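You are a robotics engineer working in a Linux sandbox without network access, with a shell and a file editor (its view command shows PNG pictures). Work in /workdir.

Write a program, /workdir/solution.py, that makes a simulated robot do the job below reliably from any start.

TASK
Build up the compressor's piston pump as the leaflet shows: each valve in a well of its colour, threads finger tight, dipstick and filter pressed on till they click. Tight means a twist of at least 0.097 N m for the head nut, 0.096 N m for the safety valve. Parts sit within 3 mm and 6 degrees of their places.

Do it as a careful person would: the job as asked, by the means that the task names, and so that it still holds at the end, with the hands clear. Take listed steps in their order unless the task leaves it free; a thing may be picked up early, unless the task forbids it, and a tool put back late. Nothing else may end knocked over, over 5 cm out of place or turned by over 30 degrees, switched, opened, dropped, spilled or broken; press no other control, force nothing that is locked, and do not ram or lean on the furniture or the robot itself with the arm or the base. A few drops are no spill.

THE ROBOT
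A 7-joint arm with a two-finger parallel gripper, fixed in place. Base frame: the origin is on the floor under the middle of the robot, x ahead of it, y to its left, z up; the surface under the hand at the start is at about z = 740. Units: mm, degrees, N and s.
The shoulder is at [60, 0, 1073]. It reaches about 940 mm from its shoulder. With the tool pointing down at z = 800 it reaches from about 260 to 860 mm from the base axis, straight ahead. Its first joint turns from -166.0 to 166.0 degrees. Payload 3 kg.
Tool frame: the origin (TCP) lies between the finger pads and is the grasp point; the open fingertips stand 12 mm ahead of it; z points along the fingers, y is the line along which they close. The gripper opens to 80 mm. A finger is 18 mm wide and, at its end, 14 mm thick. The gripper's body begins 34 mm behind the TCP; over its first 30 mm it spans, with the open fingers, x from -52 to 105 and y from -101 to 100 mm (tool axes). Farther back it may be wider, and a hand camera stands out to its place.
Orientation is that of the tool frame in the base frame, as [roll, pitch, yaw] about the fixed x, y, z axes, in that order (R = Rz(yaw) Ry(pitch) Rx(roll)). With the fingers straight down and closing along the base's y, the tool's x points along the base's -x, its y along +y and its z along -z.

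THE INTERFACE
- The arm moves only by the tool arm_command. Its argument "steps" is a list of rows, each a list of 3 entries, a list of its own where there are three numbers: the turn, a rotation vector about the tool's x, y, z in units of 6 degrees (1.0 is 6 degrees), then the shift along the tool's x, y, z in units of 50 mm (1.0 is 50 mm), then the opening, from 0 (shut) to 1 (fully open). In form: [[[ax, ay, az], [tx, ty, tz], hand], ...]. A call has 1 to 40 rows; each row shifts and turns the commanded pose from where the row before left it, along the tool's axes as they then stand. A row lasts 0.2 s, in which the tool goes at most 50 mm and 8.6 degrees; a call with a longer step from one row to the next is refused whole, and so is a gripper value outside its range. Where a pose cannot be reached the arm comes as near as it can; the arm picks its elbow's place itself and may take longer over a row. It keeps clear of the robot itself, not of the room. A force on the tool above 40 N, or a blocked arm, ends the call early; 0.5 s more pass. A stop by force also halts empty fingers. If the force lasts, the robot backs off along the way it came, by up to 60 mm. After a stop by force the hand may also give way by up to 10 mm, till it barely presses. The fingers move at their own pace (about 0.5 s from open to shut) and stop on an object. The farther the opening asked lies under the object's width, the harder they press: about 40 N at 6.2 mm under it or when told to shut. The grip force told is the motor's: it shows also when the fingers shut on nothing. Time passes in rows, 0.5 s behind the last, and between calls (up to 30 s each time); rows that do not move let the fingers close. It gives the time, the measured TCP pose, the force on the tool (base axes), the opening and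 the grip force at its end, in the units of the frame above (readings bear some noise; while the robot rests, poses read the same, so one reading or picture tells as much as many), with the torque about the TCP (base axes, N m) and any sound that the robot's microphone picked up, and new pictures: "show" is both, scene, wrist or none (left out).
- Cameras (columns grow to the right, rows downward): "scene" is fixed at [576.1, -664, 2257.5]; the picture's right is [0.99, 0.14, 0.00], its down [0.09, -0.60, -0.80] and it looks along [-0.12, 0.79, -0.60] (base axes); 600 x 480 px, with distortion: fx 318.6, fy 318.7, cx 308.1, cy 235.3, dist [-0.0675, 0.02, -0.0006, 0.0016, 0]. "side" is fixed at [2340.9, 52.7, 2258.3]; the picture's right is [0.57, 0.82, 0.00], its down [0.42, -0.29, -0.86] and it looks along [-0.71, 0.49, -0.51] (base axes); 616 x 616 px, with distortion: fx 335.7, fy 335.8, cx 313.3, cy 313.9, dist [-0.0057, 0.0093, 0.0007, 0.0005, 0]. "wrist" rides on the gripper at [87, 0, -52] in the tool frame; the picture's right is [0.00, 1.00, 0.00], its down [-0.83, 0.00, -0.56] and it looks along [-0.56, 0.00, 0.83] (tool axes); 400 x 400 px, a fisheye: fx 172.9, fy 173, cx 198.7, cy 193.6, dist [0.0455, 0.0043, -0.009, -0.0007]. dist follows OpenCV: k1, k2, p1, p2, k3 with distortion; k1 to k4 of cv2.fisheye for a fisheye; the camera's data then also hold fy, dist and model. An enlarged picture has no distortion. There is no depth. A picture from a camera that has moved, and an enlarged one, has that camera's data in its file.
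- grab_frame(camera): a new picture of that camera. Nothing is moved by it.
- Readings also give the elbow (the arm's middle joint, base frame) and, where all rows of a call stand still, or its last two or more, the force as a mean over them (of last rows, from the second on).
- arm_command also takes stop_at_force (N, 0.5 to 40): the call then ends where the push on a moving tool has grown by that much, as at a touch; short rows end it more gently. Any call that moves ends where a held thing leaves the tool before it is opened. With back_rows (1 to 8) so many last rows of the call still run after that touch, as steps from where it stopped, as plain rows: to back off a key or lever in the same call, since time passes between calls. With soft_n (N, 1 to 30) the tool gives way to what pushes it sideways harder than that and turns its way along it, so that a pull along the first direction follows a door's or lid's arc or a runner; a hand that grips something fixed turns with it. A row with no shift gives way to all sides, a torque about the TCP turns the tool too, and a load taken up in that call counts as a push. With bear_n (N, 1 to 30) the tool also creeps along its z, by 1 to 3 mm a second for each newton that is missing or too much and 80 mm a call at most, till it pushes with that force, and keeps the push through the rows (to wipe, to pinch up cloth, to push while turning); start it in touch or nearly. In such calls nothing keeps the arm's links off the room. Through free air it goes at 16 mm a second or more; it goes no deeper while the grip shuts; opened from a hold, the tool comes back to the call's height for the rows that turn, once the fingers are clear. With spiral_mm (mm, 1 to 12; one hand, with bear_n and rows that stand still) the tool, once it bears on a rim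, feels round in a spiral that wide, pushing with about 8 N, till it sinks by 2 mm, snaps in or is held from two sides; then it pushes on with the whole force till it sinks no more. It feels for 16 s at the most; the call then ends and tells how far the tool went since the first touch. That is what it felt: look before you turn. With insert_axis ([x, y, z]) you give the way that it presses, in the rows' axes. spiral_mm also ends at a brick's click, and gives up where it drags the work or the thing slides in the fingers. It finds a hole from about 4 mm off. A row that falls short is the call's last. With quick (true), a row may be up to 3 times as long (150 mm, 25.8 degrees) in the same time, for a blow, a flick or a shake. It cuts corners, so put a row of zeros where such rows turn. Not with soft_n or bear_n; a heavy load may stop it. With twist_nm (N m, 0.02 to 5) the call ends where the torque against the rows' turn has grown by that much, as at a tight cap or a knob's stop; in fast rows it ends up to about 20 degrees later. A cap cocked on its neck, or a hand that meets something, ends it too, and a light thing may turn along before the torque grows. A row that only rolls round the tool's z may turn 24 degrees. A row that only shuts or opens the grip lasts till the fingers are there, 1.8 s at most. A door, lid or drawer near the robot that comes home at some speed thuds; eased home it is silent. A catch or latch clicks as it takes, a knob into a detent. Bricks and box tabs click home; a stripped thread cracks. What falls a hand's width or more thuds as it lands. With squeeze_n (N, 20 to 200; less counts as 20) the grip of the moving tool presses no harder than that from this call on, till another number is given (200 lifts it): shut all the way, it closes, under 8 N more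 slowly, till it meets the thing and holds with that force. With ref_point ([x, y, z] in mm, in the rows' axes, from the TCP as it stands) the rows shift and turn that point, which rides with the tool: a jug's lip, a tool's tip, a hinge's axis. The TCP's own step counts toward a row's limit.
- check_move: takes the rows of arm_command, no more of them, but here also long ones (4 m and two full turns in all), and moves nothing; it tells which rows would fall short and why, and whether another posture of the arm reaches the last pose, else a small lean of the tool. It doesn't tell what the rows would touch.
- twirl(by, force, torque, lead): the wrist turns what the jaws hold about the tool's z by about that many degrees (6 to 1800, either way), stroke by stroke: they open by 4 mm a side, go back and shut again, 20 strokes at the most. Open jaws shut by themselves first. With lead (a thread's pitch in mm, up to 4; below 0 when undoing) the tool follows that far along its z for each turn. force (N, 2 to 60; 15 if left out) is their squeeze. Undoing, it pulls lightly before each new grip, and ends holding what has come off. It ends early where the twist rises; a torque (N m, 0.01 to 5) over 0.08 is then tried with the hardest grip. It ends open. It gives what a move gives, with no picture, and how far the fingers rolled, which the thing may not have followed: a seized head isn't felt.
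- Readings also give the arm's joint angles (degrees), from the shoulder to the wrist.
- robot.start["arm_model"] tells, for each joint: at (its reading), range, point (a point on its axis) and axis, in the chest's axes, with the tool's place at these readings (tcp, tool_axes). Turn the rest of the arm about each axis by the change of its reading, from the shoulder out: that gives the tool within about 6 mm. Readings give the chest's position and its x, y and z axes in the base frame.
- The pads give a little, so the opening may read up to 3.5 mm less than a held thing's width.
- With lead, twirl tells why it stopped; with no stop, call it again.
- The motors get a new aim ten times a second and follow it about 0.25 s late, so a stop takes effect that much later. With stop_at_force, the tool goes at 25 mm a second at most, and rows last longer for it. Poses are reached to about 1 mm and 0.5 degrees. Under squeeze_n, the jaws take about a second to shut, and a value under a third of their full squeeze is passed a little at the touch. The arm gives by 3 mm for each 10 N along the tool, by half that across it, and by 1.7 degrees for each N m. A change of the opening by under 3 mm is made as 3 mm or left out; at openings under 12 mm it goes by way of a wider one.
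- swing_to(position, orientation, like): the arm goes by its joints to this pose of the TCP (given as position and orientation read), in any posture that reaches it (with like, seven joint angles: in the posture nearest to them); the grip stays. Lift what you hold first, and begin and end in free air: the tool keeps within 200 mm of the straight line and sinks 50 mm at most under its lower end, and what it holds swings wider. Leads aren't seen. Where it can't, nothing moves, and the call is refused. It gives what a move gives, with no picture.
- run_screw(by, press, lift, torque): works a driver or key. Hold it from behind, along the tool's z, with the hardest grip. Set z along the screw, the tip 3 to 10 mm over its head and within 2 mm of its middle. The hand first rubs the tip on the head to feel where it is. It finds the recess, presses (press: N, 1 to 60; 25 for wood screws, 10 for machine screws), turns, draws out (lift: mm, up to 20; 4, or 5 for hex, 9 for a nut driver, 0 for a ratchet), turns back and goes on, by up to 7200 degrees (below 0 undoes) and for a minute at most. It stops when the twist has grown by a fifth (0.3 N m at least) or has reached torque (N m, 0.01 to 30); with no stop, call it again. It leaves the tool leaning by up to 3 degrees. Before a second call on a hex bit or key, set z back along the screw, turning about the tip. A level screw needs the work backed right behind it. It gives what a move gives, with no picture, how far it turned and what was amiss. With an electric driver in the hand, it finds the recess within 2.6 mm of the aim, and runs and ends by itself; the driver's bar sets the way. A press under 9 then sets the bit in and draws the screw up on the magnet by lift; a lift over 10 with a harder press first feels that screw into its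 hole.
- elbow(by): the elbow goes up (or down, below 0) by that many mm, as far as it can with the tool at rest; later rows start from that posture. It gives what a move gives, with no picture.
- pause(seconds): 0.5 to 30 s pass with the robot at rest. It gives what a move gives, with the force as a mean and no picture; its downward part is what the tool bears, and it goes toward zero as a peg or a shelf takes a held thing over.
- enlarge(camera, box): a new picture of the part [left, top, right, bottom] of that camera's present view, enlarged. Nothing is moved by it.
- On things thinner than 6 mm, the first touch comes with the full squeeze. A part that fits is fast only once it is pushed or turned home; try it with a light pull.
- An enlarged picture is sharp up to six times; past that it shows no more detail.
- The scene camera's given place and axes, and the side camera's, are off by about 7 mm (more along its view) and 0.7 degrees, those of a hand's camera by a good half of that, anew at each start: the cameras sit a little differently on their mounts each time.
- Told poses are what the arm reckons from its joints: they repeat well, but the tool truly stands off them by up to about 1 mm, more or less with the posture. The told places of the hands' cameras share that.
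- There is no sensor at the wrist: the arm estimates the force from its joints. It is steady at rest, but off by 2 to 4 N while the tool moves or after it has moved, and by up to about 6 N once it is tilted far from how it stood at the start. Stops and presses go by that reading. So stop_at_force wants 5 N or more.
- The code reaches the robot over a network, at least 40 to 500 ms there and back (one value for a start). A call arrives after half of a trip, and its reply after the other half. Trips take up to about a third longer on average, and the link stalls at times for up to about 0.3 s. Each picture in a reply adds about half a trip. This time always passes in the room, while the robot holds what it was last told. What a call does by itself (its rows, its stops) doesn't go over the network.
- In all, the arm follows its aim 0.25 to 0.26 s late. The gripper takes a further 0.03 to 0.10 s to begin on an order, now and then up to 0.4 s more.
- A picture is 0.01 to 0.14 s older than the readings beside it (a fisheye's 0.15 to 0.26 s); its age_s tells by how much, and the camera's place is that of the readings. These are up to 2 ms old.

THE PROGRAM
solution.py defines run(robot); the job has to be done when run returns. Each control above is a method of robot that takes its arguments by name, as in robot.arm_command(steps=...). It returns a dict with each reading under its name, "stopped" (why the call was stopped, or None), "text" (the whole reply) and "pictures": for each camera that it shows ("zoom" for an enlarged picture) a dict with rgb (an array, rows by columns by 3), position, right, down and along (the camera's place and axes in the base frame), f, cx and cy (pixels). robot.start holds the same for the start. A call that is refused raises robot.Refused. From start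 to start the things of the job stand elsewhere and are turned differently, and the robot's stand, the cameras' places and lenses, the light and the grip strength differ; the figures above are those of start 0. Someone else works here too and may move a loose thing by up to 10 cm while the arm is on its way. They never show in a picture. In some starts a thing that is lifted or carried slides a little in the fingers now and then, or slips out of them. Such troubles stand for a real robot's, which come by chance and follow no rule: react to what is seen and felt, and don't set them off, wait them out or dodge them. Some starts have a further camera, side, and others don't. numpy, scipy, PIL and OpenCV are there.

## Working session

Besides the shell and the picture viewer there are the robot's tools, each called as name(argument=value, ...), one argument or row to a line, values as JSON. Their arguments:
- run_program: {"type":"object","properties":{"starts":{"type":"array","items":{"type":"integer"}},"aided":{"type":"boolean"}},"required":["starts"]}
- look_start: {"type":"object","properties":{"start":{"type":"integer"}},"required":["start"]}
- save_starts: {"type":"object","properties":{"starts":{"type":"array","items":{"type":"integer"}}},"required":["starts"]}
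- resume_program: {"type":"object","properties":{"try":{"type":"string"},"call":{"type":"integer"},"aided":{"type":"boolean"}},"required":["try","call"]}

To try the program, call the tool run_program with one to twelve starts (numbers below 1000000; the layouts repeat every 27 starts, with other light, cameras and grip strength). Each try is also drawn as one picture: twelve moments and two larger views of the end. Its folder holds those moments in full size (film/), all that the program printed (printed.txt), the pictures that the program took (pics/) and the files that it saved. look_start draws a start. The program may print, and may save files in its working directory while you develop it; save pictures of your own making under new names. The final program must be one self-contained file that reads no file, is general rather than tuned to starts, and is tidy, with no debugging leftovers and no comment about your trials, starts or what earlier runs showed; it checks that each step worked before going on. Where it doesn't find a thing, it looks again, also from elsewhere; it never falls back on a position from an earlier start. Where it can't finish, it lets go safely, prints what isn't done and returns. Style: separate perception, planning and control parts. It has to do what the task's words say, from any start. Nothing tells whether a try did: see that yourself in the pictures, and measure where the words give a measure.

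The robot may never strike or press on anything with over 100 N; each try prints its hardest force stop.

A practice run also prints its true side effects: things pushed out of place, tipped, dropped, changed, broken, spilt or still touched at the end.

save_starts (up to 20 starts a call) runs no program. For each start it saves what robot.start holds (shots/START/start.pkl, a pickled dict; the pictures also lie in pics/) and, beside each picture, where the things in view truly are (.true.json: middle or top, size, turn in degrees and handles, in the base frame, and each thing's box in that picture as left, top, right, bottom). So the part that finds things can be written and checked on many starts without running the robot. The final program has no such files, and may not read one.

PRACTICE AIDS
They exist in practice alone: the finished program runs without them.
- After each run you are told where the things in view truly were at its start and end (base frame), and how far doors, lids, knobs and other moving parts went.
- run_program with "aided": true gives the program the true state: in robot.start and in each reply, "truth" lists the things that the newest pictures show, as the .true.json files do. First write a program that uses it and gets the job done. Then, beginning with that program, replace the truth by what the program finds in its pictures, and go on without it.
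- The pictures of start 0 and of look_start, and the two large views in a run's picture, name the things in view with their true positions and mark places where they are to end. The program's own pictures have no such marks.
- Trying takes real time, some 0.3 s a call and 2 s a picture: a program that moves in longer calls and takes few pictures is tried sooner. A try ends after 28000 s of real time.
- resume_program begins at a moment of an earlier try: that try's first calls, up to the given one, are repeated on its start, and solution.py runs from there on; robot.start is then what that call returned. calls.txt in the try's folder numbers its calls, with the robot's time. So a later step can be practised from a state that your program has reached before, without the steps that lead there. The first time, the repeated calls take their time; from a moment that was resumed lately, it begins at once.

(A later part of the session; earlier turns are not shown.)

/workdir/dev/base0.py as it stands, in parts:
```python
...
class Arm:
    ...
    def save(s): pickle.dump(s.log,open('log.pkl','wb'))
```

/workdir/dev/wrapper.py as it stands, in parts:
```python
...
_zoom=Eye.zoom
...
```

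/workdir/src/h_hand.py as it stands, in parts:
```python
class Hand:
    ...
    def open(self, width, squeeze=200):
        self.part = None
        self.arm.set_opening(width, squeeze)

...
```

```bash
cd /workdir && cat src/d_spot.py src/g_scout.py
```

```text
def tones_of(colours):
    """How pink, how warm and how bright colours are, with the camera's soft highlights undone."""
    red, green, blue = np.moveaxis(np.log(0.03 - np.log(1 - np.float32(colours) / 290)), -1, 0)
    return np.stack([(red + blue) / 2 - green, (red - blue) / 2, (red + green + blue) / 3], -1)


def bench_colour(pictures):
    colours = np.vstack([picture.smooth[::4, ::4].reshape(-1, 3) for picture in pictures])
    pinkness = tones_of(colours)[:, 0]
    return np.median(colours[pinkness < np.percentile(pinkness, 10) + 0.06], axis=0)


def power(table):
    return np.einsum("hnc,hnc->h", table, table) / table.shape[1]


class View:
    """A picture in tones, taken against the bench as it is lit round each place."""

    WEIGHTS = np.float32([2.0, 1.0, 0.4])

    def __init__(self, picture, bench, level):
        self.picture = picture
        size = picture.rgb.shape[1::-1]
        small = cv2.resize(picture.smooth, None, fx=0.25, fy=0.25, interpolation=cv2.INTER_AREA)
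        grid = np.mgrid[2:size[1]:4, 2:size[0]:4][::-1].transpose(1, 2, 0)
        clear = ~picture.hand.hides(picture.on_level(grid.reshape(-1, 2), 0), picture.camera.p)
        clear = np.float32(clear.reshape(grid.shape[:2]))
        off = np.abs(tones_of(small) - tones_of(bench))
        is_bench = (clear * (off[..., 0] < 0.1) * (off[..., 1] < 0.3))[..., None]
        share = cv2.GaussianBlur(is_bench, (0, 0), 6)[..., None]
        filling = (cv2.GaussianBlur(small * is_bench, (0, 0), 6) + 0.02 * bench) / (share + 0.02)
        width = 2 * int(min(15 * picture.focal / (picture.camera.p[2] - level), 49)) + 1
        light = cv2.medianBlur(np.uint8(np.where(is_bench, small, filling)), width)
        self.clear = np.float32(cv2.resize(clear, size) > 0.9)
        self.tones = ((tones_of(picture.smooth) - cv2.resize(tones_of(light), size))
                      * self.WEIGHTS * self.clear[..., None])
        self.bare = self.clear * (np.linalg.norm(self.tones * (1, 1, 0.4), axis=2) < 0.2).astype(np.float32)

    def at(self, image, points):
        """One of this view's images at a table of points; zero where they are out of view."""
        pixels = self.picture.project(points).astype(np.float32)
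        return cv2.remap(image, pixels[..., 0], pixels[..., 1], cv2.INTER_LINEAR)

    def likeness(self, look, positions, axes, stride=1):
        """How well a look fits, up to 1, with its frame at each of these positions and axes."""
        wanted = np.float32([PAINTS[paint] for paint in look.paints[::stride]]) * self.WEIGHTS
        points, around = (positions[:, None] + points[::stride] @ axes.transpose(0, 2, 1)
                          for points in (look.points, look.around))
        seen, beside = self.at(self.tones, points), self.at(self.tones, around)
        strength = (wanted ** 2).sum() / len(wanted)
        shared = np.einsum("hnc,nc->h", seen, wanted) / len(wanted)
        clutter = (np.maximum(beside @ unit(wanted[0]), 0) ** 2).mean(1) + 0.1 * power(beside)
        clutter += strength * (1 - self.at(self.clear, around).mean(1))
        cosine = shared / np.sqrt(strength * (power(seen) + clutter) + 1e-9)
        return cosine * np.interp(shared / strength, (0, 0.5, 1.8, 4), (0, 1, 1, 0))

    def match(self, look, places, level, stride=1):
        """The likeness of a look at each of these places: rows of x, y and yaw."""
        positions = np.c_[places[:, :2], np.full(len(places), level)]
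        return self.likeness(look, positions, turn(np.outer(places[:, 2], Z)), stride)

    def spot(self, look, level, count=3, wanted=None):
        """Where a look shows at this level: likenesses and poses. Places may be limited by a test."""
        rng, tone = np.random.default_rng(0), PAINTS[look.paints[0]] * self.WEIGHTS
        along = self.tones @ unit(tone)
        pixels = np.argwhere((along > 0.35 * np.linalg.norm(tone))
                             & (along > 0.75 * np.linalg.norm(self.tones, axis=2)))[:, ::-1]
        anchors = self.picture.on_level(pixels, level + look.points[0, 2])
        cell = np.clip(look.size / 15, 1.3, 6)
        anchors = anchors[np.unique(np.round(anchors[:, :2] / cell) @ (1, 1e5), return_index=True)[1]]
        if wanted:
            anchors = anchors[wanted(anchors)]
        yaws = np.arange(0, look.period if look.period > 60 else 1, np.clip(1200 / look.size, 3, 20))
        anchors = rng.permutation(anchors)[:30000 // len(yaws)]
        places = np.vstack([np.c_[(anchors - turn(yaw * Z) @ look.points[0])[:, :2],
                                  np.full(len(anchors), yaw)] for yaw in yaws])
        if not len(places):
            return []
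        rough = self.match(look, places, level, stride=1 + len(look.points) // 20)
        places = places[np.argsort(-rough)[:1000]]
        scores, found = self.match(look, places, level), []
        while len(found) < count and scores.max() > 0.35:
            best = places[np.argmax(scores)]
            scores[np.hypot(*(places - best)[:, :2].T) < max(look.size / 2, 10)] = 0
            for spread in (1.0, 0.5, 0.25):
                steps = rng.normal(0, spread, (120, 3)) * (cell, cell, 500 / look.size * (len(yaws) > 1))
                near = self.match(look, best + steps, level)
                best = best + steps[np.argsort(near)[-8:]].mean(0)
            found.append((near.max(), Pose.level((*best[:2], level), best[2]) @ look.resting))
        return sorted(found, key=lambda item: -item[0])


def likeness_in(views, look, pose):
    """How well a thing with this pose has this look in these views."""
    frame = pose @ look.resting.inverse()
    return np.mean([view.likeness(look, frame.p[None], frame.R[None])[0] for view in views])


def settle(views, look, pose):
    """The pose near this one, lifted and tilted as need be, in which a look fits all views best."""
    rng, frame = np.random.default_rng(0), pose @ look.resting.inverse()
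    spread = np.array([5, 5, 8, 12, 12, 12])
    mean, scatter = np.zeros(6), np.diag(spread ** 2)
    for _ in range(8):
        steps = rng.multivariate_normal(mean, scatter, 300)
        scores = sum(view.likeness(look, frame.p + steps[:, :3], turn(steps[:, 3:]) @ frame.R)
                     for view in views) - 0.01 * ((steps / spread) ** 2).sum(1)
        best = steps[np.argsort(scores)[-30:]]
        mean, scatter = best.mean(0), 1.5 * np.cov(best.T)
    return Pose(frame.p + mean[:3], turn(mean[3:]) @ frame.R) @ look.resting


class Scout:
    """Takes the hand camera where it has to look, and keeps the scene up to date."""

    WIDE = (99, 90, 299, 290)
    FINGERS = (105, 170, 295, 340)
    ROUND_THE_PUMP = [(-390, -110), (-390, 130), (-130, 150), (-130, -140),
                      (130, -140), (130, 150), (390, 130), (390, -110)]
    FARTHER_OUT = [(600, 0), (260, 0), (0, 120), (0, -120), (-260, 0), (-600, 0)]
    SURE, LIKELY, POSSIBLE = 0.45, 0.35, 0.25  # how well a thing has to fit its pictures

    def __init__(self, arm, eye, scene, planner):
        self.arm, self.eye, self.scene, self.planner = arm, eye, scene, planner
        self.doubts = []  # things that were made out but poorly, each with how well it fitted
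        self.misses = []  # things that were not there when the hand came for them

    def view(self, picture):
        return View(picture, self.scene.colour, self.scene.level)

    def go_to(self, tool):
        """Takes the open hand to a pose, feeling its way down. Returns whether it got there."""
        self.arm.rise()
        if self.arm.opening_aim < FULL_OPENING:
            self.arm.set_opening(FULL_OPENING)
        try:
            self.arm.travel(tool, stop_at_force=12)
        except Trouble:
            return False
        return True

    def overlook(self, target, twist=0.0):
        """A wide picture of the bench round a point, or None where the arm cannot get one."""
        spot = polar_pose(bearing(target - SHOULDER), np.clip(radius_of(target), 400, 850), self.scene.level)
        tool = self.planner.viewpoint(spot.p, self.eye.mount, twist)
        return self.eye.zoom(self.WIDE) if tool and self.go_to(tool) else None

    def close_pictures(self, thing, margin):
        return [self.eye.look(thing.corners(), margin)
                for tool in self.planner.closeups(thing) if self.go_to(tool)]

    def find_pump(self):
        """Finds the pump, and with it the bench's height and how the camera sits on the hand."""
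        middle = bearing(self.arm.pose.p - SHOULDER) / 2
        pictures = []
        for angle in sorted(range(-60, 121, 30), key=lambda angle: abs(angle - middle)):
            target = polar_pose(angle, 550, 0).p
            for least in (0.4, 0.6):
                picture = self.overlook(target)
                if picture is None:
                    break
                if least < 0.5:
                    self.eye.mount = rough_mount(self.eye.zoom(self.FINGERS))[0]
                    picture.camera = picture.tool @ self.eye.mount
                pictures.append(picture)
                self.scene.colour = bench_colour(pictures)
                likeness, pose = best_of(self.view(picture).spot(PUMP_KIND.looks[0], self.scene.level))
                if pose is None or likeness < least:
                    break
                target = pose.p
            else:
                fits = [locate(Body(PUMP, guess), [picture], (12, 12, 3, 0, 0, 5), slack=2.5)
                        for guess in alike(pose, 180)]
                fits.sort(key=lambda fit: -fit[1])
                if any(self.measure_pump(pose) for pose, agreement in fits if agreement > 0.4):
                    return
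        raise Trouble("the pump was not found")

    def measure_pump(self, pose):
        """Looks at the pump from four sides. Returns whether it is there and faces that way."""
        fingers = [self.eye.look(self.arm.pose @ (dots((-9, 9), (40 * side, 54 * side), 3) + z * Z), 4)
                   for side in (1, -1) for z in [np.array([[-9], [9], [9], [-9]])]]
        outline = pose @ np.vstack([dots((-70, 70), (-30, 30), 0), dots((-70, 70), (-30, 30), 50), OIL_HOLE])
        pictures = [self.eye.look(outline)
                    for azimuth in bearing(pose.p - SHOULDER) + np.array([-50, 20, 90, 160])
                    if self.go_to(Pose(pose.p + 175 * Z + 35 * heading(azimuth), fingers_down(azimuth)))]
        if len(pictures) < 2:
            return False
        pose = locate(Body(PUMP, pose), pictures, (4, 4, 5, 0, 0, 2))[0]
        mount, pose, agreement = calibrate(self.eye.mount, pose, fingers, pictures)
        reversed_agreement = refine(Body(PUMP, alike(pose, 180)[1]), pictures, (1, 1, 1, 0, 0, 1))[1]
        tag('pumpag', ag=agreement[:len(pictures)].mean(), rev=reversed_agreement)
        if agreement[:len(pictures)].mean() < max(0.5, reversed_agreement):
            return False
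        self.eye.mount, self.scene.level = mount, pose.p[2] - DECK_HEIGHT
        self.scene.pump = Body(PUMP, pose)
        self.scene.fixtures.append(self.scene.pump)
        return True

    def is_new(self, thing, eye):
        """Whether a thing is lacking, and is not a known one seen again."""
        scene = self.scene
        return (scene.lacks(thing.kind) and not scene.knows(thing, eye)
                and not scene.covers(thing.middle[None] + 2.5 * Z, eye)[0])

    def looks_of(self, kind):
        return kind.looks if kind in self.scene.strayed or kind is LEAFLET_KIND else kind.looks[:1]

    def sightings(self, view, kinds, level):
        """What seems to show of these kinds at a level, the likeliest first."""
        scene, eye = self.scene, view.picture.camera.p

        def is_open(look, points):
            gaps = [body.distance(points * (1, 1, 0) + level * Z) for body in (scene.pump, *scene.fitted)]
            is_borne = level == scene.level or np.min(gaps, axis=0) < look.size / 2 + 5
            return is_borne & (apart(points, SHOULDER) < 960 + look.size) & ~scene.covers(points + 3 * Z, eye)
        found = [(likeness, Thing(kind.shape, pose, kind)) for kind in kinds for look in self.looks_of(kind)
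                 for likeness, pose in view.spot(look, level, kind.count + 2, functools.partial(is_open, look))
                 if likeness > (0.55 if kind in scene.strayed else 0.72)]
        return sorted(found, key=lambda pair: -pair[0])

    def examine(self, target, twist, levels):
        """Looks at these levels round a point for the things whose places are not known."""
        scene, picture = self.scene, self.overlook(target, twist)
        if picture is None:
            return
        view, eye, strays, tried = self.view(picture), picture.camera.p, [], []
        scene.map_bench(view)
        for level in levels:
            kinds = [kind for kind in BENCH_KINDS
                     if scene.lacks(kind) and (level == scene.level or kind in scene.strayed)]
            for likeness, thing in self.sightings(view, kinds, level):
                kind, middle = thing.kind, thing.middle
                if not self.is_new(thing, eye) or any(
                        other.kind is kind and np.linalg.norm(other.middle - middle) < 10 for other in tried):
                    continue
                if kind is LEAFLET_KIND:
                    behind = scene.pump.pose.inverse() @ thing.pose
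                    if likeness > 0.87 and behind.p[1] > 100 and abs(behind.yaw) < 20:
                        scene.add(thing)
                    continue
                tried.append(thing)
                zoom = self.view(self.eye.look(thing.corners(), 14))
                fit, thing = make_out(kind, self.looks_of(kind), [zoom], level, middle, scene)
                tag('confirm', kind=kind.name, wide=likeness, fit=fit, at=middle, level=level)
                if kind in scene.strayed and fit > 0.6 * self.POSSIBLE:
                    strays.append((fit, thing, level))
                else:
                    self.take_in(fit, thing, view)
        for fit, thing, level in sorted(strays, key=lambda stray: -stray[0])[:3]:
            if self.is_new(thing, eye):
                self.take_in(*self.study(fit, thing, level), view)

    def study(self, fit, thing, level):
        """Makes a thing out anew from close by, where the arm can get there."""
        kind, pictures = thing.kind, self.close_pictures(thing, 30)
        if pictures:
            views = [self.view(picture) for picture in pictures]
            fit, thing = make_out(kind, kind.looks, views, level, thing.middle, self.scene)
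            if thing:
                thing.check_ends(pictures)
        return fit, thing

    def look_into_wells(self, kind):
        """Looks whether a valve has dropped into one of the empty wells."""
        scene = self.scene
        plate = next((part for part in scene.fitted if part.kind is PLATE_KIND), None)
        if plate is None or kind.shape is not VALVE:
            return
        pictures = self.close_pictures(Body(Shape([block(62, 48, 4, 20)]), plate.pose), 4)
        for well in (plate.pose @ (x, y, 13) for x, y in WELLS if pictures):
            if scene.lacks(kind) and not scene.covers(well[None], well + Z)[0]:
                self.take_in(*make_out_tumbled(kind, pictures, well, scene), None)

    def take_in(self, fit, thing, view):
        """Adds a thing that shows in a view to the scene or to the doubts, as well as it fits."""
        if thing is None:
            return
        fit -= 0.1 * sum(miss.kind is thing.kind and np.linalg.norm(miss.middle - thing.middle) < 5
                         for miss in self.misses)
        if fit > (self.LIKELY if thing.kind in self.scene.strayed else self.SURE):
            self.accept(thing, view)
        elif fit > self.POSSIBLE:
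            self.doubts.append((fit, thing, view))

    def accept(self, thing, view):
        scene = self.scene
        scene.add(thing)
        if thing.kind is SAFETY_KIND and thing.pose.tilt < 10 and abs(thing.bottom - scene.level - 31) < 8:
            scene.replace(BLOCK, block_under(thing, view, scene.level))

    def search(self, kinds, near=None, levels=()):
        """Looks till nothing of these kinds lacks: near a point, at these levels on the pump, and all over.

        What is still lacking then is taken to be the likeliest of the things that were in doubt.
        """
        scene, self.doubts = self.scene, []
        bench, pump = [scene.level], scene.pump.pose
        spots = [pump @ (x, y, 0) for x, y in self.ROUND_THE_PUMP]
        looks = []
        if near is not None:
            spots.sort(key=lambda spot: apart(spot, near))
            looks = [(self.examine, near, twist, bench) for twist in (0, 135)]
            place = 0 if apart(near, pump.p) < 70 else 2
            looks[place:place] = [(self.examine, pump.p, twist, levels) for twist in (0, 135)]
            looks.append((self.look_into_wells, kinds[0]))
        farther = [pump @ (x, y, 0) for x, y in self.FARTHER_OUT]
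        looks += [(self.examine, spot, 0, bench) for spot in spots + farther]
        looks += [(self.examine, spot, 135, bench) for spot in spots]
        for look, *arguments in looks:
            if any(map(scene.lacks, kinds)):
                look(*arguments)
        for _, thing, view in sorted(self.doubts, key=lambda doubt: -doubt[0]):
            if self.is_new(thing, thing.middle + 3 * Z) and not scene.displaced_by(thing):
                self.accept(thing, view)

    def inspect(self, part, step, seat):
        """Measures where a part that was let go in its seat has come to sit. Returns whether it could."""
        picture = self.eye.look(part.corners(), 10)
        pose, agreement = locate(part, [picture], (1, 1, 4, 2, 2, step.spin), self.scene.bodies(part))
        tag('inspect', off=np.r_[(seat.inverse() @ pose).p, pose.tilt], agreement=agreement)
        return agreement > 0.5 and step.height_in(seat, pose) <= SEATED or self.look_round_seat(part, step)

    def look_round_seat(self, part, step):
        """Measures from two sides a part that is in its seat or caught over it. Returns whether it could."""
        pictures, others = self.close_pictures(part, 16), self.scene.bodies(part)
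        guesses = [(0, 2), *[(height, 15) for height in np.arange(3, step.entry + 3, 8)]]
        fits = [locate(Body(part.shape, part.pose.shifted(height * Z)), pictures,
                       (2, 2, 6, tilt, tilt, step.spin), others) for height, tilt in guesses]
        agreement, pose = best_of((agreement, pose) for pose, agreement in fits
                                  if agreement > 0.5 and pose.p[2] > part.pose.p[2] - 3)
        tag('inspect', off=np.r_[(part.pose.inverse() @ (pose or part.pose)).p, (pose or part.pose).tilt], agreement=agreement or 0)
        if pose:
            part.pose = pose
            part.check_ends(pictures)
        return pose is not None
```

```bash
cd /workdir && python3 - <<'E'
from PIL import Image, ImageDraw
import glob,re
fs=sorted(glob.glob('runs/052_start218/pics/*_zoom.png'))
M=Image.new('RGB',(6*260,3*260))
for i,f in enumerate(fs):
    im=Image.open(f).convert('RGB').resize((260,260)); ImageDraw.Draw(im).text((4,4),f[-12:-9],fill=(255,255,0))
    M.paste(im,((i%6)*260,(i//6)*260))
M.save('m218.png')
E
cat src/f_control.py; cat dev/wrapper.py; ls dev; ls *.py
```

```text
# ======================================================================================
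# Control
# ======================================================================================

ROLL = 23.0  # the most that the hand rolls about its fingers in one row
FELL_SHORT = "it fell short"


class Trouble(Exception):
    """A step did not go as planned."""


class Lost(Trouble):
    """A part is not where it was thought to be."""


class Missing(Lost):
    """The hand came for a part in vain."""


class Unfinished(Exception):
    """The job cannot be taken any further."""


class OutOfReach(Trouble):
    """The arm cannot get to a pose."""


def rows_through(start, poses, opening, step=40.0, degrees=8.0):
    """The rows of arm_command that take the tool straight from one pose to the next."""
    rows = []
    for goal in poses:
        rotation = turn_vector(start.R.T @ goal.R)
        count = max(1, int(np.ceil(max(np.linalg.norm(goal.p - start.p) / step,
                                       np.linalg.norm(rotation) / degrees))))
        for k in range(count):
            shift = (start.R @ turn(rotation * k / count)).T @ (goal.p - start.p) / count
            rows.append([(rotation / count / 6).tolist(), (shift / 50).tolist(),
                         float(opening / FULL_OPENING)])
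        start = goal
    return rows


class Arm:
    """Moves the tool and the fingers, and keeps the latest readings."""

    def __init__(self, robot):
        self.robot, self.kinematics = robot, Kinematics(robot.start)
        self.sounds = ""
        self.read(robot.start)
        self.aim = self.pose
        self.opening_aim = FULL_OPENING

    def read(self, reply):
        self.reply = reply
        axes = Rotation.from_euler("xyz", reply["orientation"], degrees=True).as_matrix()
        self.pose = Pose(reply["position"], axes)
        self.opening = reply["opening"]
        self.force = np.array(reply["ft_force"])
        self.sounds += str(reply.get("heard") or "")

    def call(self, control, **arguments):
        """Runs a control that moves the arm. Returns why it was stopped, or None."""
        try:
            self.read(control(**arguments))
        except self.robot.Refused as refusal:
            self.aim = self.pose
            raise OutOfReach(f"a move was refused: {refusal}") from None
        stopped = self.reply["stopped"] or (FELL_SHORT if "out of reach" in self.reply["text"] else None)
        if stopped:
            self.aim = self.pose
            if "left the tool" in stopped:
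                raise Lost("it slipped out of the fingers")
        return stopped

    def send(self, rows, **options):
        for first in range(0, len(rows), 40):
            stopped = self.call(self.robot.arm_command, steps=rows[first:first + 40], show="none", **options)
            if stopped:
                return stopped
        return None

    def follow(self, poses, step=40.0, degrees=8.0, rest=0, **options):
        """Goes through these poses. Returns why it was stopped, or None."""
        start, self.aim = self.aim, poses[-1]
        poses = [*poses] + [poses[-1]] * rest
        return self.send(rows_through(start, poses, self.opening_aim, step, degrees), **options)

    def move(self, *poses, **options):
        """Goes through these poses in free air."""
        stopped = self.follow(poses, rest=2, **options)
        miss, twist = np.linalg.norm(self.pose.p - self.aim.p), self.pose.angle_to(self.aim)
        if miss > 2.5 or twist > 1.5:
            self.aim = self.pose
        if stopped or miss > 12 or twist > 5:
            raise Trouble(f"the arm did not get through: {stopped or FELL_SHORT}")

    def can_follow(self, poses):
        """Whether the robot finds all of these poses in reach, one after the other."""
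        poses = poses[::-(1 + len(poses) // 40)][::-1]
        rows = rows_through(self.aim, poses, self.opening_aim, np.inf, np.inf)
        return "fall short" not in self.robot.check_move(steps=rows)["text"]

    def ascent(self, tool):
        return self.kinematics.ascent(tool, self.kinematics.posture(tool)) or self.kinematics.ascent(tool)

    def rise(self):
        """Goes up to where the arm may swing."""
        if self.pose.p[2] < ALOFT - 20:
            way = self.ascent(self.aim) or [self.aim.shifted((ALOFT - self.aim.p[2]) * Z)]
            self.follow(way[:2], rest=2)
            self.aim = self.pose
        if self.pose.p[2] < ALOFT - 70:
            raise Trouble("the arm did not get up")

    def swing_to(self, goal, angles):
        axes = goal.R @ turn((0.01, 0.01, 0))  # roll and yaw are not defined at a pitch of just 90
        orientation = Rotation.from_matrix(axes).as_euler("xyz", degrees=True)
        stopped = self.call(self.robot.swing_to, position=goal.p.tolist(),
                            orientation=orientation.tolist(), like=angles.tolist())
        self.aim = self.pose
        if stopped:
            raise Trouble(f"the arm did not get through: {stopped}")

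    def travel(self, goal, **options):
        """Goes up, across and down again, and arrives with the elbow up."""
        way = self.ascent(goal)
        if way is None:
            raise OutOfReach("a pose is out of reach")
        clear, above, angles = way
        self.rise()
        try:
            self.swing_to(above, angles)
        except OutOfReach:
            for angle in np.linspace(bearing(self.pose.p - SHOULDER), angles[0], 4):
                via = polar_pose(angle, 520, ALOFT + 50, EASY_TWIST)
                self.swing_to(via, self.kinematics.posture(via))
            self.swing_to(above, angles)
        if np.linalg.norm(goal.p - above.p) > 1:
            self.move(clear, goal, **options)

    def lag(self, pose):
        """What has to be added to an aim for the tool to be there, if it now has this pose."""
        return np.r_[self.aim.p - pose.p, turn_vector(self.aim.R @ pose.R.T)]

    def set_opening(self, width, squeeze=200):
        self.opening_aim = min(width, FULL_OPENING)
        self.follow([self.aim], rest=2, squeeze_n=squeeze)

    def stroke(self, end, angle, opening):
        """Shuts the fingers, rolls by an angle to a pose, opens them and rolls back."""
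        start, self.aim, self.opening_aim = self.aim, Pose(end.p, self.aim.R), opening
        halfway = end @ Pose.level((0, 0, 0), -angle / 2)
        rows = rows_through(start, [start, halfway, end, end], 0, degrees=ROLL)
        rows += rows_through(end, [end, halfway, self.aim, self.aim], opening, degrees=ROLL)
        stopped = self.send(rows)
        if stopped:
            raise Trouble(f"a stroke did not get through: {stopped}")

    @property
    def has_heard_a_click(self):
        return "snap" in self.sounds or "click" in self.sounds

    def holds(self, width):
        return self.opening_aim == 0 and abs(self.opening - width + 0.5) < 4


def offset(pose, lag):
    return Pose(pose.p + lag[:3], turn(lag[3:]) @ pose.R)


class Eye:
    """Takes pictures with the hand camera."""

    def __init__(self, robot, arm):
        self.robot, self.arm = robot, arm
        self.lens = robot.start["pictures"]["wrist"]
        self.told_mounts = [arm.pose.inverse() @ self.told_pose(self.lens)]
        self.mount = self.told_mounts[0]

    @staticmethod
    def told_pose(data):
        axes = np.array([data["right"], data["down"], data["along"]]).T
        return Pose(data["position"], Rotation.from_matrix(axes).as_matrix())

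    def look(self, points, margin=6.0):
        """An enlarged picture of these points, with a margin in pixels of the plain picture."""
        rays = (self.arm.pose @ self.mount).inverse() @ np.atleast_2d(points)
        angle = np.arctan2(np.linalg.norm(rays[:, :2], axis=1), rays[:, 2])
        angle = angle * (1 + sum(k * angle ** (2 * n + 2) for n, k in enumerate(self.lens["dist"])))
        centre = np.array([self.lens["cx"], self.lens["cy"]])
        pixels = np.clip(self.lens["f"] * angle[:, None] * unit(rays[:, :2]), -140, 140) + centre
        half = np.clip(np.ptp(pixels, axis=0).max() / 2 + margin, 28, 110)
        middle = np.clip((pixels.min(0) + pixels.max(0)) / 2, centre - 150 + half, centre + 150 - half)
        return self.zoom(np.r_[middle - half, middle + half])

    def zoom(self, box):
        data = self.robot.enlarge(camera="wrist", box=[float(b) for b in box])["pictures"]["zoom"]
        told = self.told_pose(data)
        if len(self.told_mounts) < 12:
            self.told_mounts.append(self.arm.pose.inverse() @ told)
        axes = Rotation.from_matrix([mount.R for mount in self.told_mounts]).mean().as_matrix()
        told_mount = Pose(np.mean([mount.p for mount in self.told_mounts], axis=0), axes)
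        opening = self.arm.opening if self.arm.opening < FULL_OPENING - 1 else FULL_OPENING - 0.1
        return Picture(data, told @ told_mount.inverse(), self.mount, opening)


# ---------------- development wrapper (not part of the final program) ----------------
import pickle as _pickle, time as _time, traceback as _tb
np.set_printoptions(precision=2,suppress=True,linewidth=200)
class _Tap:
    def __init__(s, robot):
        s._r=robot; s.start=robot.start; s.Refused=robot.Refused; s.log=[]; s.n=0; s.truth={}; s.pics=[]; s.notes=[]
        s.log.append(dict(name='start',args={},reply=s._strip(robot.start)))
    def _strip(s,r):
        if r.get('truth') is not None: s.last_truth=r['truth']
        r=dict(r); r['pictures']={c:{k:v for k,v in p.items() if k!='rgb'} for c,p in r.get('pictures',{}).items()}; return r
    def __getattr__(s,name):
        f=getattr(s._r,name)
        def call(**kw):
            s.n+=1
            try: r=f(**kw)
            except s.Refused as e:
                s.log.append(dict(name=name,args=kw,refused=str(e))); raise
            s.log.append(dict(name=name,args=kw,reply=s._strip(r),real=_time.time())); return r
        return call
_zoom=Eye.zoom
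def _tapped_zoom(self,box):
    p=_zoom(self,box); p.n=TAP.n
    TAP.log[-1]['pic']=dict(tool=(p.tool.p,p.tool.R),mount=(self.mount.p,self.mount.R),opening=self.arm.opening); return p
Eye.zoom=_tapped_zoom
def tag(_t,**kw): TAP.log[-1].setdefault("tags",[]).append((_t,kw))
_run=run
TAP=None
def run(robot):
    global TAP
    TAP=_Tap(robot); t=_time.process_time()
    try: _run(TAP)
    finally:
        _pickle.dump(TAP.log,open('log.pkl','wb')); print('cpu %.0f s, %d calls'%(_time.process_time()-t,TAP.n))
_DIAG=open('diag.txt','w') if __name__!='offline' else None
def diag(*a):
    c=[e for e in TAP.log if 'clock' in e.get('reply',{})][-1]['reply']['clock']
    print(f'[{TAP.n} {c:.0f}s]',*a,file=_DIAG,flush=True)
_tag0=tag
def tag(_t,**kw):
    _tag0(_t,**kw)
    if _t in('press','inspect','tight','pumpag','host'): diag('   ',_t,*[f'{k}={np.round(np.float64(v),2)}' for k,v in kw.items()])
def _wrap(cls,name,after):
    f=getattr(cls,name)
    def g(self,*a,**k):
        t=_time.process_time()
        try: r=f(self,*a,**k)
        except Exception as e:
            if not getattr(e,'told',0): diag('   !!',name,repr(e)); e.told=1
            raise
        after(self,r,_time.process_time()-t,*a,**k); return r
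    setattr(cls,name,g)
def _p6(p): return np.round(np.r_[p.p,turn_vector(p.R)],1)
_locate=locate
def locate(body,pictures,*a,**k):
    r=_locate(body,pictures,*a,**k); global _LAST; _LAST=r
    TAP.log[pictures[-1].n].setdefault('fits',[]).append(([n for n,v in globals().items() if v is body.shape][:1],(body.pose.p,body.pose.R),(r[0].p,r[0].R),r[1])); return r
_wrap(Scout,'measure_pump',lambda s,r,t,*a:diag('pump',r,s.scene.pump and (s.scene.pump.pose.p,round(s.scene.pump.pose.yaw,1)),'mount',s.eye.mount.p))
_tag1=tag
def tag(_t,**kw):
    _tag1(_t,**kw)
    if _t=='confirm': diag('  seen' if kw['fit']>Scout.SURE else '  doubt',kw['kind'],'%.2f %.2f'%(kw['wide'],kw['fit']),kw['at'].round())
_wrap(Scout,'take_in',lambda s,r,t,fit,thing,view:thing and thing.kind in s.scene.strayed and diag('  stray',thing.kind.name,'%.2f'%fit,thing.middle.round(1),'tilt %.0f'%thing.pose.tilt,_truth(thing)))
def _truth(thing):
    T=[t for t in getattr(TAP,'last_truth',None) or [] if t['name'].split()[-1]==thing.kind.name.split()[-1]]
    t=min(T,key=lambda t:np.linalg.norm(t['centre']-thing.middle),default=None); return t and ('true',t['centre'],t['tilt'])
_wrap(Scout,'search',lambda s,r,t,*a,**k:(diag('searched; lacks',[k.name for k in BENCH_KINDS if s.scene.lacks(k)],'cpu %.0f'%t),_tag0('scene',things=[(o.kind.name,o.pose.p,o.pose.R) for o in s.scene.loose]+[('block2',o.pose.p,o.pose.R) for o in s.scene.fixtures if o.shape is BLOCK],pump=(s.scene.pump.pose.p,s.scene.pump.pose.R),bench=np.packbits(s.scene.bench))))
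def _lean(g): return round(float(Pose(axes=g.pose.R@fingers_down(0).T).tilt))
def _g(g): return 'lean %d'%_lean(g),g.pose.p,'w %d roll %d skew %d rake %d floor %.1f'%(g.width,g.roll,g.skew,g.rake,g.floor)
_wrap(Planner,'nudging',lambda s,r,t,part:diag('NUDGE',r and ('top' if r.bears else 'side',(r.tool.p-part.middle).round(),round(180-r.tool.tilt),r.shift.round()),'cpu %.0f'%t))
_wrap(Hand,'nudge',lambda s,r,t,*a:diag('    dragged',[(np.round(e['reply']['ft_force']).tolist(),(e['reply']['stopped'] or '')[:60]) for e in TAP.log[-4:-1] if 'reply' in e]))
_wrap(Job,'choose',lambda s,r,t,parts,step,seat:r[1] and diag(step.kind.name.upper(),'direct' if r[1].target else 'MOVE','r %.0f'%radius_of(r[0].pose.p),*_g(r[1].grasp),'cpu %.0f'%t))
_wrap(Hand,'take',lambda s,r,t,part,plan,sq:diag('    took ag %.2f'%_LAST[1],'off',(plan.source.inverse()@part.pose).p.round(1),'op',s.arm.opening))
_wrap(Hand,'look_at_held',lambda s,r,t,reach:(diag('      held',_p6(s.grasp.pose@s.held),'%.2f'%_LAST[1],'lag',s.arm.lag(r)[:3].round(1),'F',s.arm.force.round(),(s.arm.reply['stopped'] or '')[:12])))
_wrap(Hand,'insert',lambda s,r,t,step,target,*a:diag('    in at',_p6(target.inverse()@s.arm.pose@s.held)))
_wrap(Hand,'screw',lambda s,r,t,*a:diag('    screwed'))
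_wrap(Hand,'set_down',lambda s,r,t,target:diag('    set down',target.p.round(),'tilt %.0f'%target.tilt))
_wrap(Job,'run',lambda s,r,t,*a:diag('DONE'))
_wrap(Job,'fit',lambda *a:None)
_wrap(Job,'lose',lambda s,r,t:diag('   lost at',s.missed[1].round(),'pump frame',(s.scene.pump.pose.inverse()@s.missed[1]).round()))
_wrap(Planner,'moving',lambda s,r,t,part,*a:diag('moving',part.kind.name,'r %.0f'%radius_of(part.pose.p),*(_g(r.grasp) if r else [None]),'cpu %.0f'%t))
_wrap(Planner,'carrying',lambda s,r,t,start,goal,*a:diag('    way',r and (len(r),[int(p.p[2]-740) for p in r[::3]]),'cpu %.1f'%t))
_wrap(Hand,'carry',lambda s,r,t,*a:diag('    carried; q',s.arm.reply['joint angles']))
def _blk(s,r,t,thing,view):
    if thing.kind is SAFETY_KIND:
        b=[o for o in s.scene.fixtures if o.shape is BLOCK]; T=[t for t in getattr(TAP,'last_truth',None) or [] if t['name']=='drilled block']
        b and diag('  block',b[0].middle.round(),round(b[0].pose.yaw),T and (T[0]['centre'],T[0]['yaw']))
_wrap(Scout,'accept',_blk)
_wrap(Thing,'check_ends',lambda s,r,t,*a:r and diag('   turned over ->',round(s.pose.tilt),_truth(s)))
ags.py
bad
base0.py
bench.py
bench1.txt
blk.py
build.sh
cal2.pkl
cmp.py
col.py
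covers.pkl
cw.py
d2.py
d3.py
d4.py
det.py
det2.pkl
det2.py
dg.sh
drops.py
e1.py
e2.py
e3.py
e4.py
e5.py
far.py
fast.py
final.sh
fit0.py
fitsall.pkl
fs.py
ins.py
insp.py
lay.pkl
lf.py
lg.py
lib.py
m1.npy
m1.py
m2.py
m3.py
m4.py
mkdet.py
mklay.py
mkscenes.py
mkstate.py
mo.py
mo1.pkl
mo2.pkl
mont.py
mos.py
mv.py
n1.py
n2.py
n3.py
n4.py
n5.py
n6.py
n7.py
n8.py
nd.py
nu.py
ov.py
plan.py
plan2.py
pq.py
pq2.py
prof.py
rich.py
rp.py
s1.py
s2.py
s3.py
sc.py
scenes.pkl
scenes2.pkl
sheet.py
slips.py
state.py
stops.py
sub.py
t1.py
t2.py
t3.py
t4.py
t5.py
t6.py
t7.py
t8.py
t9.py
table.py
tools.py
tr.py
upto.py
v.py
va.py
vb.py
vf.py
w.py
w2.py
w3.py
w4.py
w5.py
we.py
we2.py
why.py
wire.py
wrapper.py
x0.py
x1.py
x10.py
x11.py
x12.py
x13.py
x14.py
x2.py
x3.py
x4.py
x5.py
x6.py
x7.py
x8.py
x9.py
xa.py
xbase.py
xd.py
xf.py
xr.py
xv.py
final_v1.py
solution.py
```

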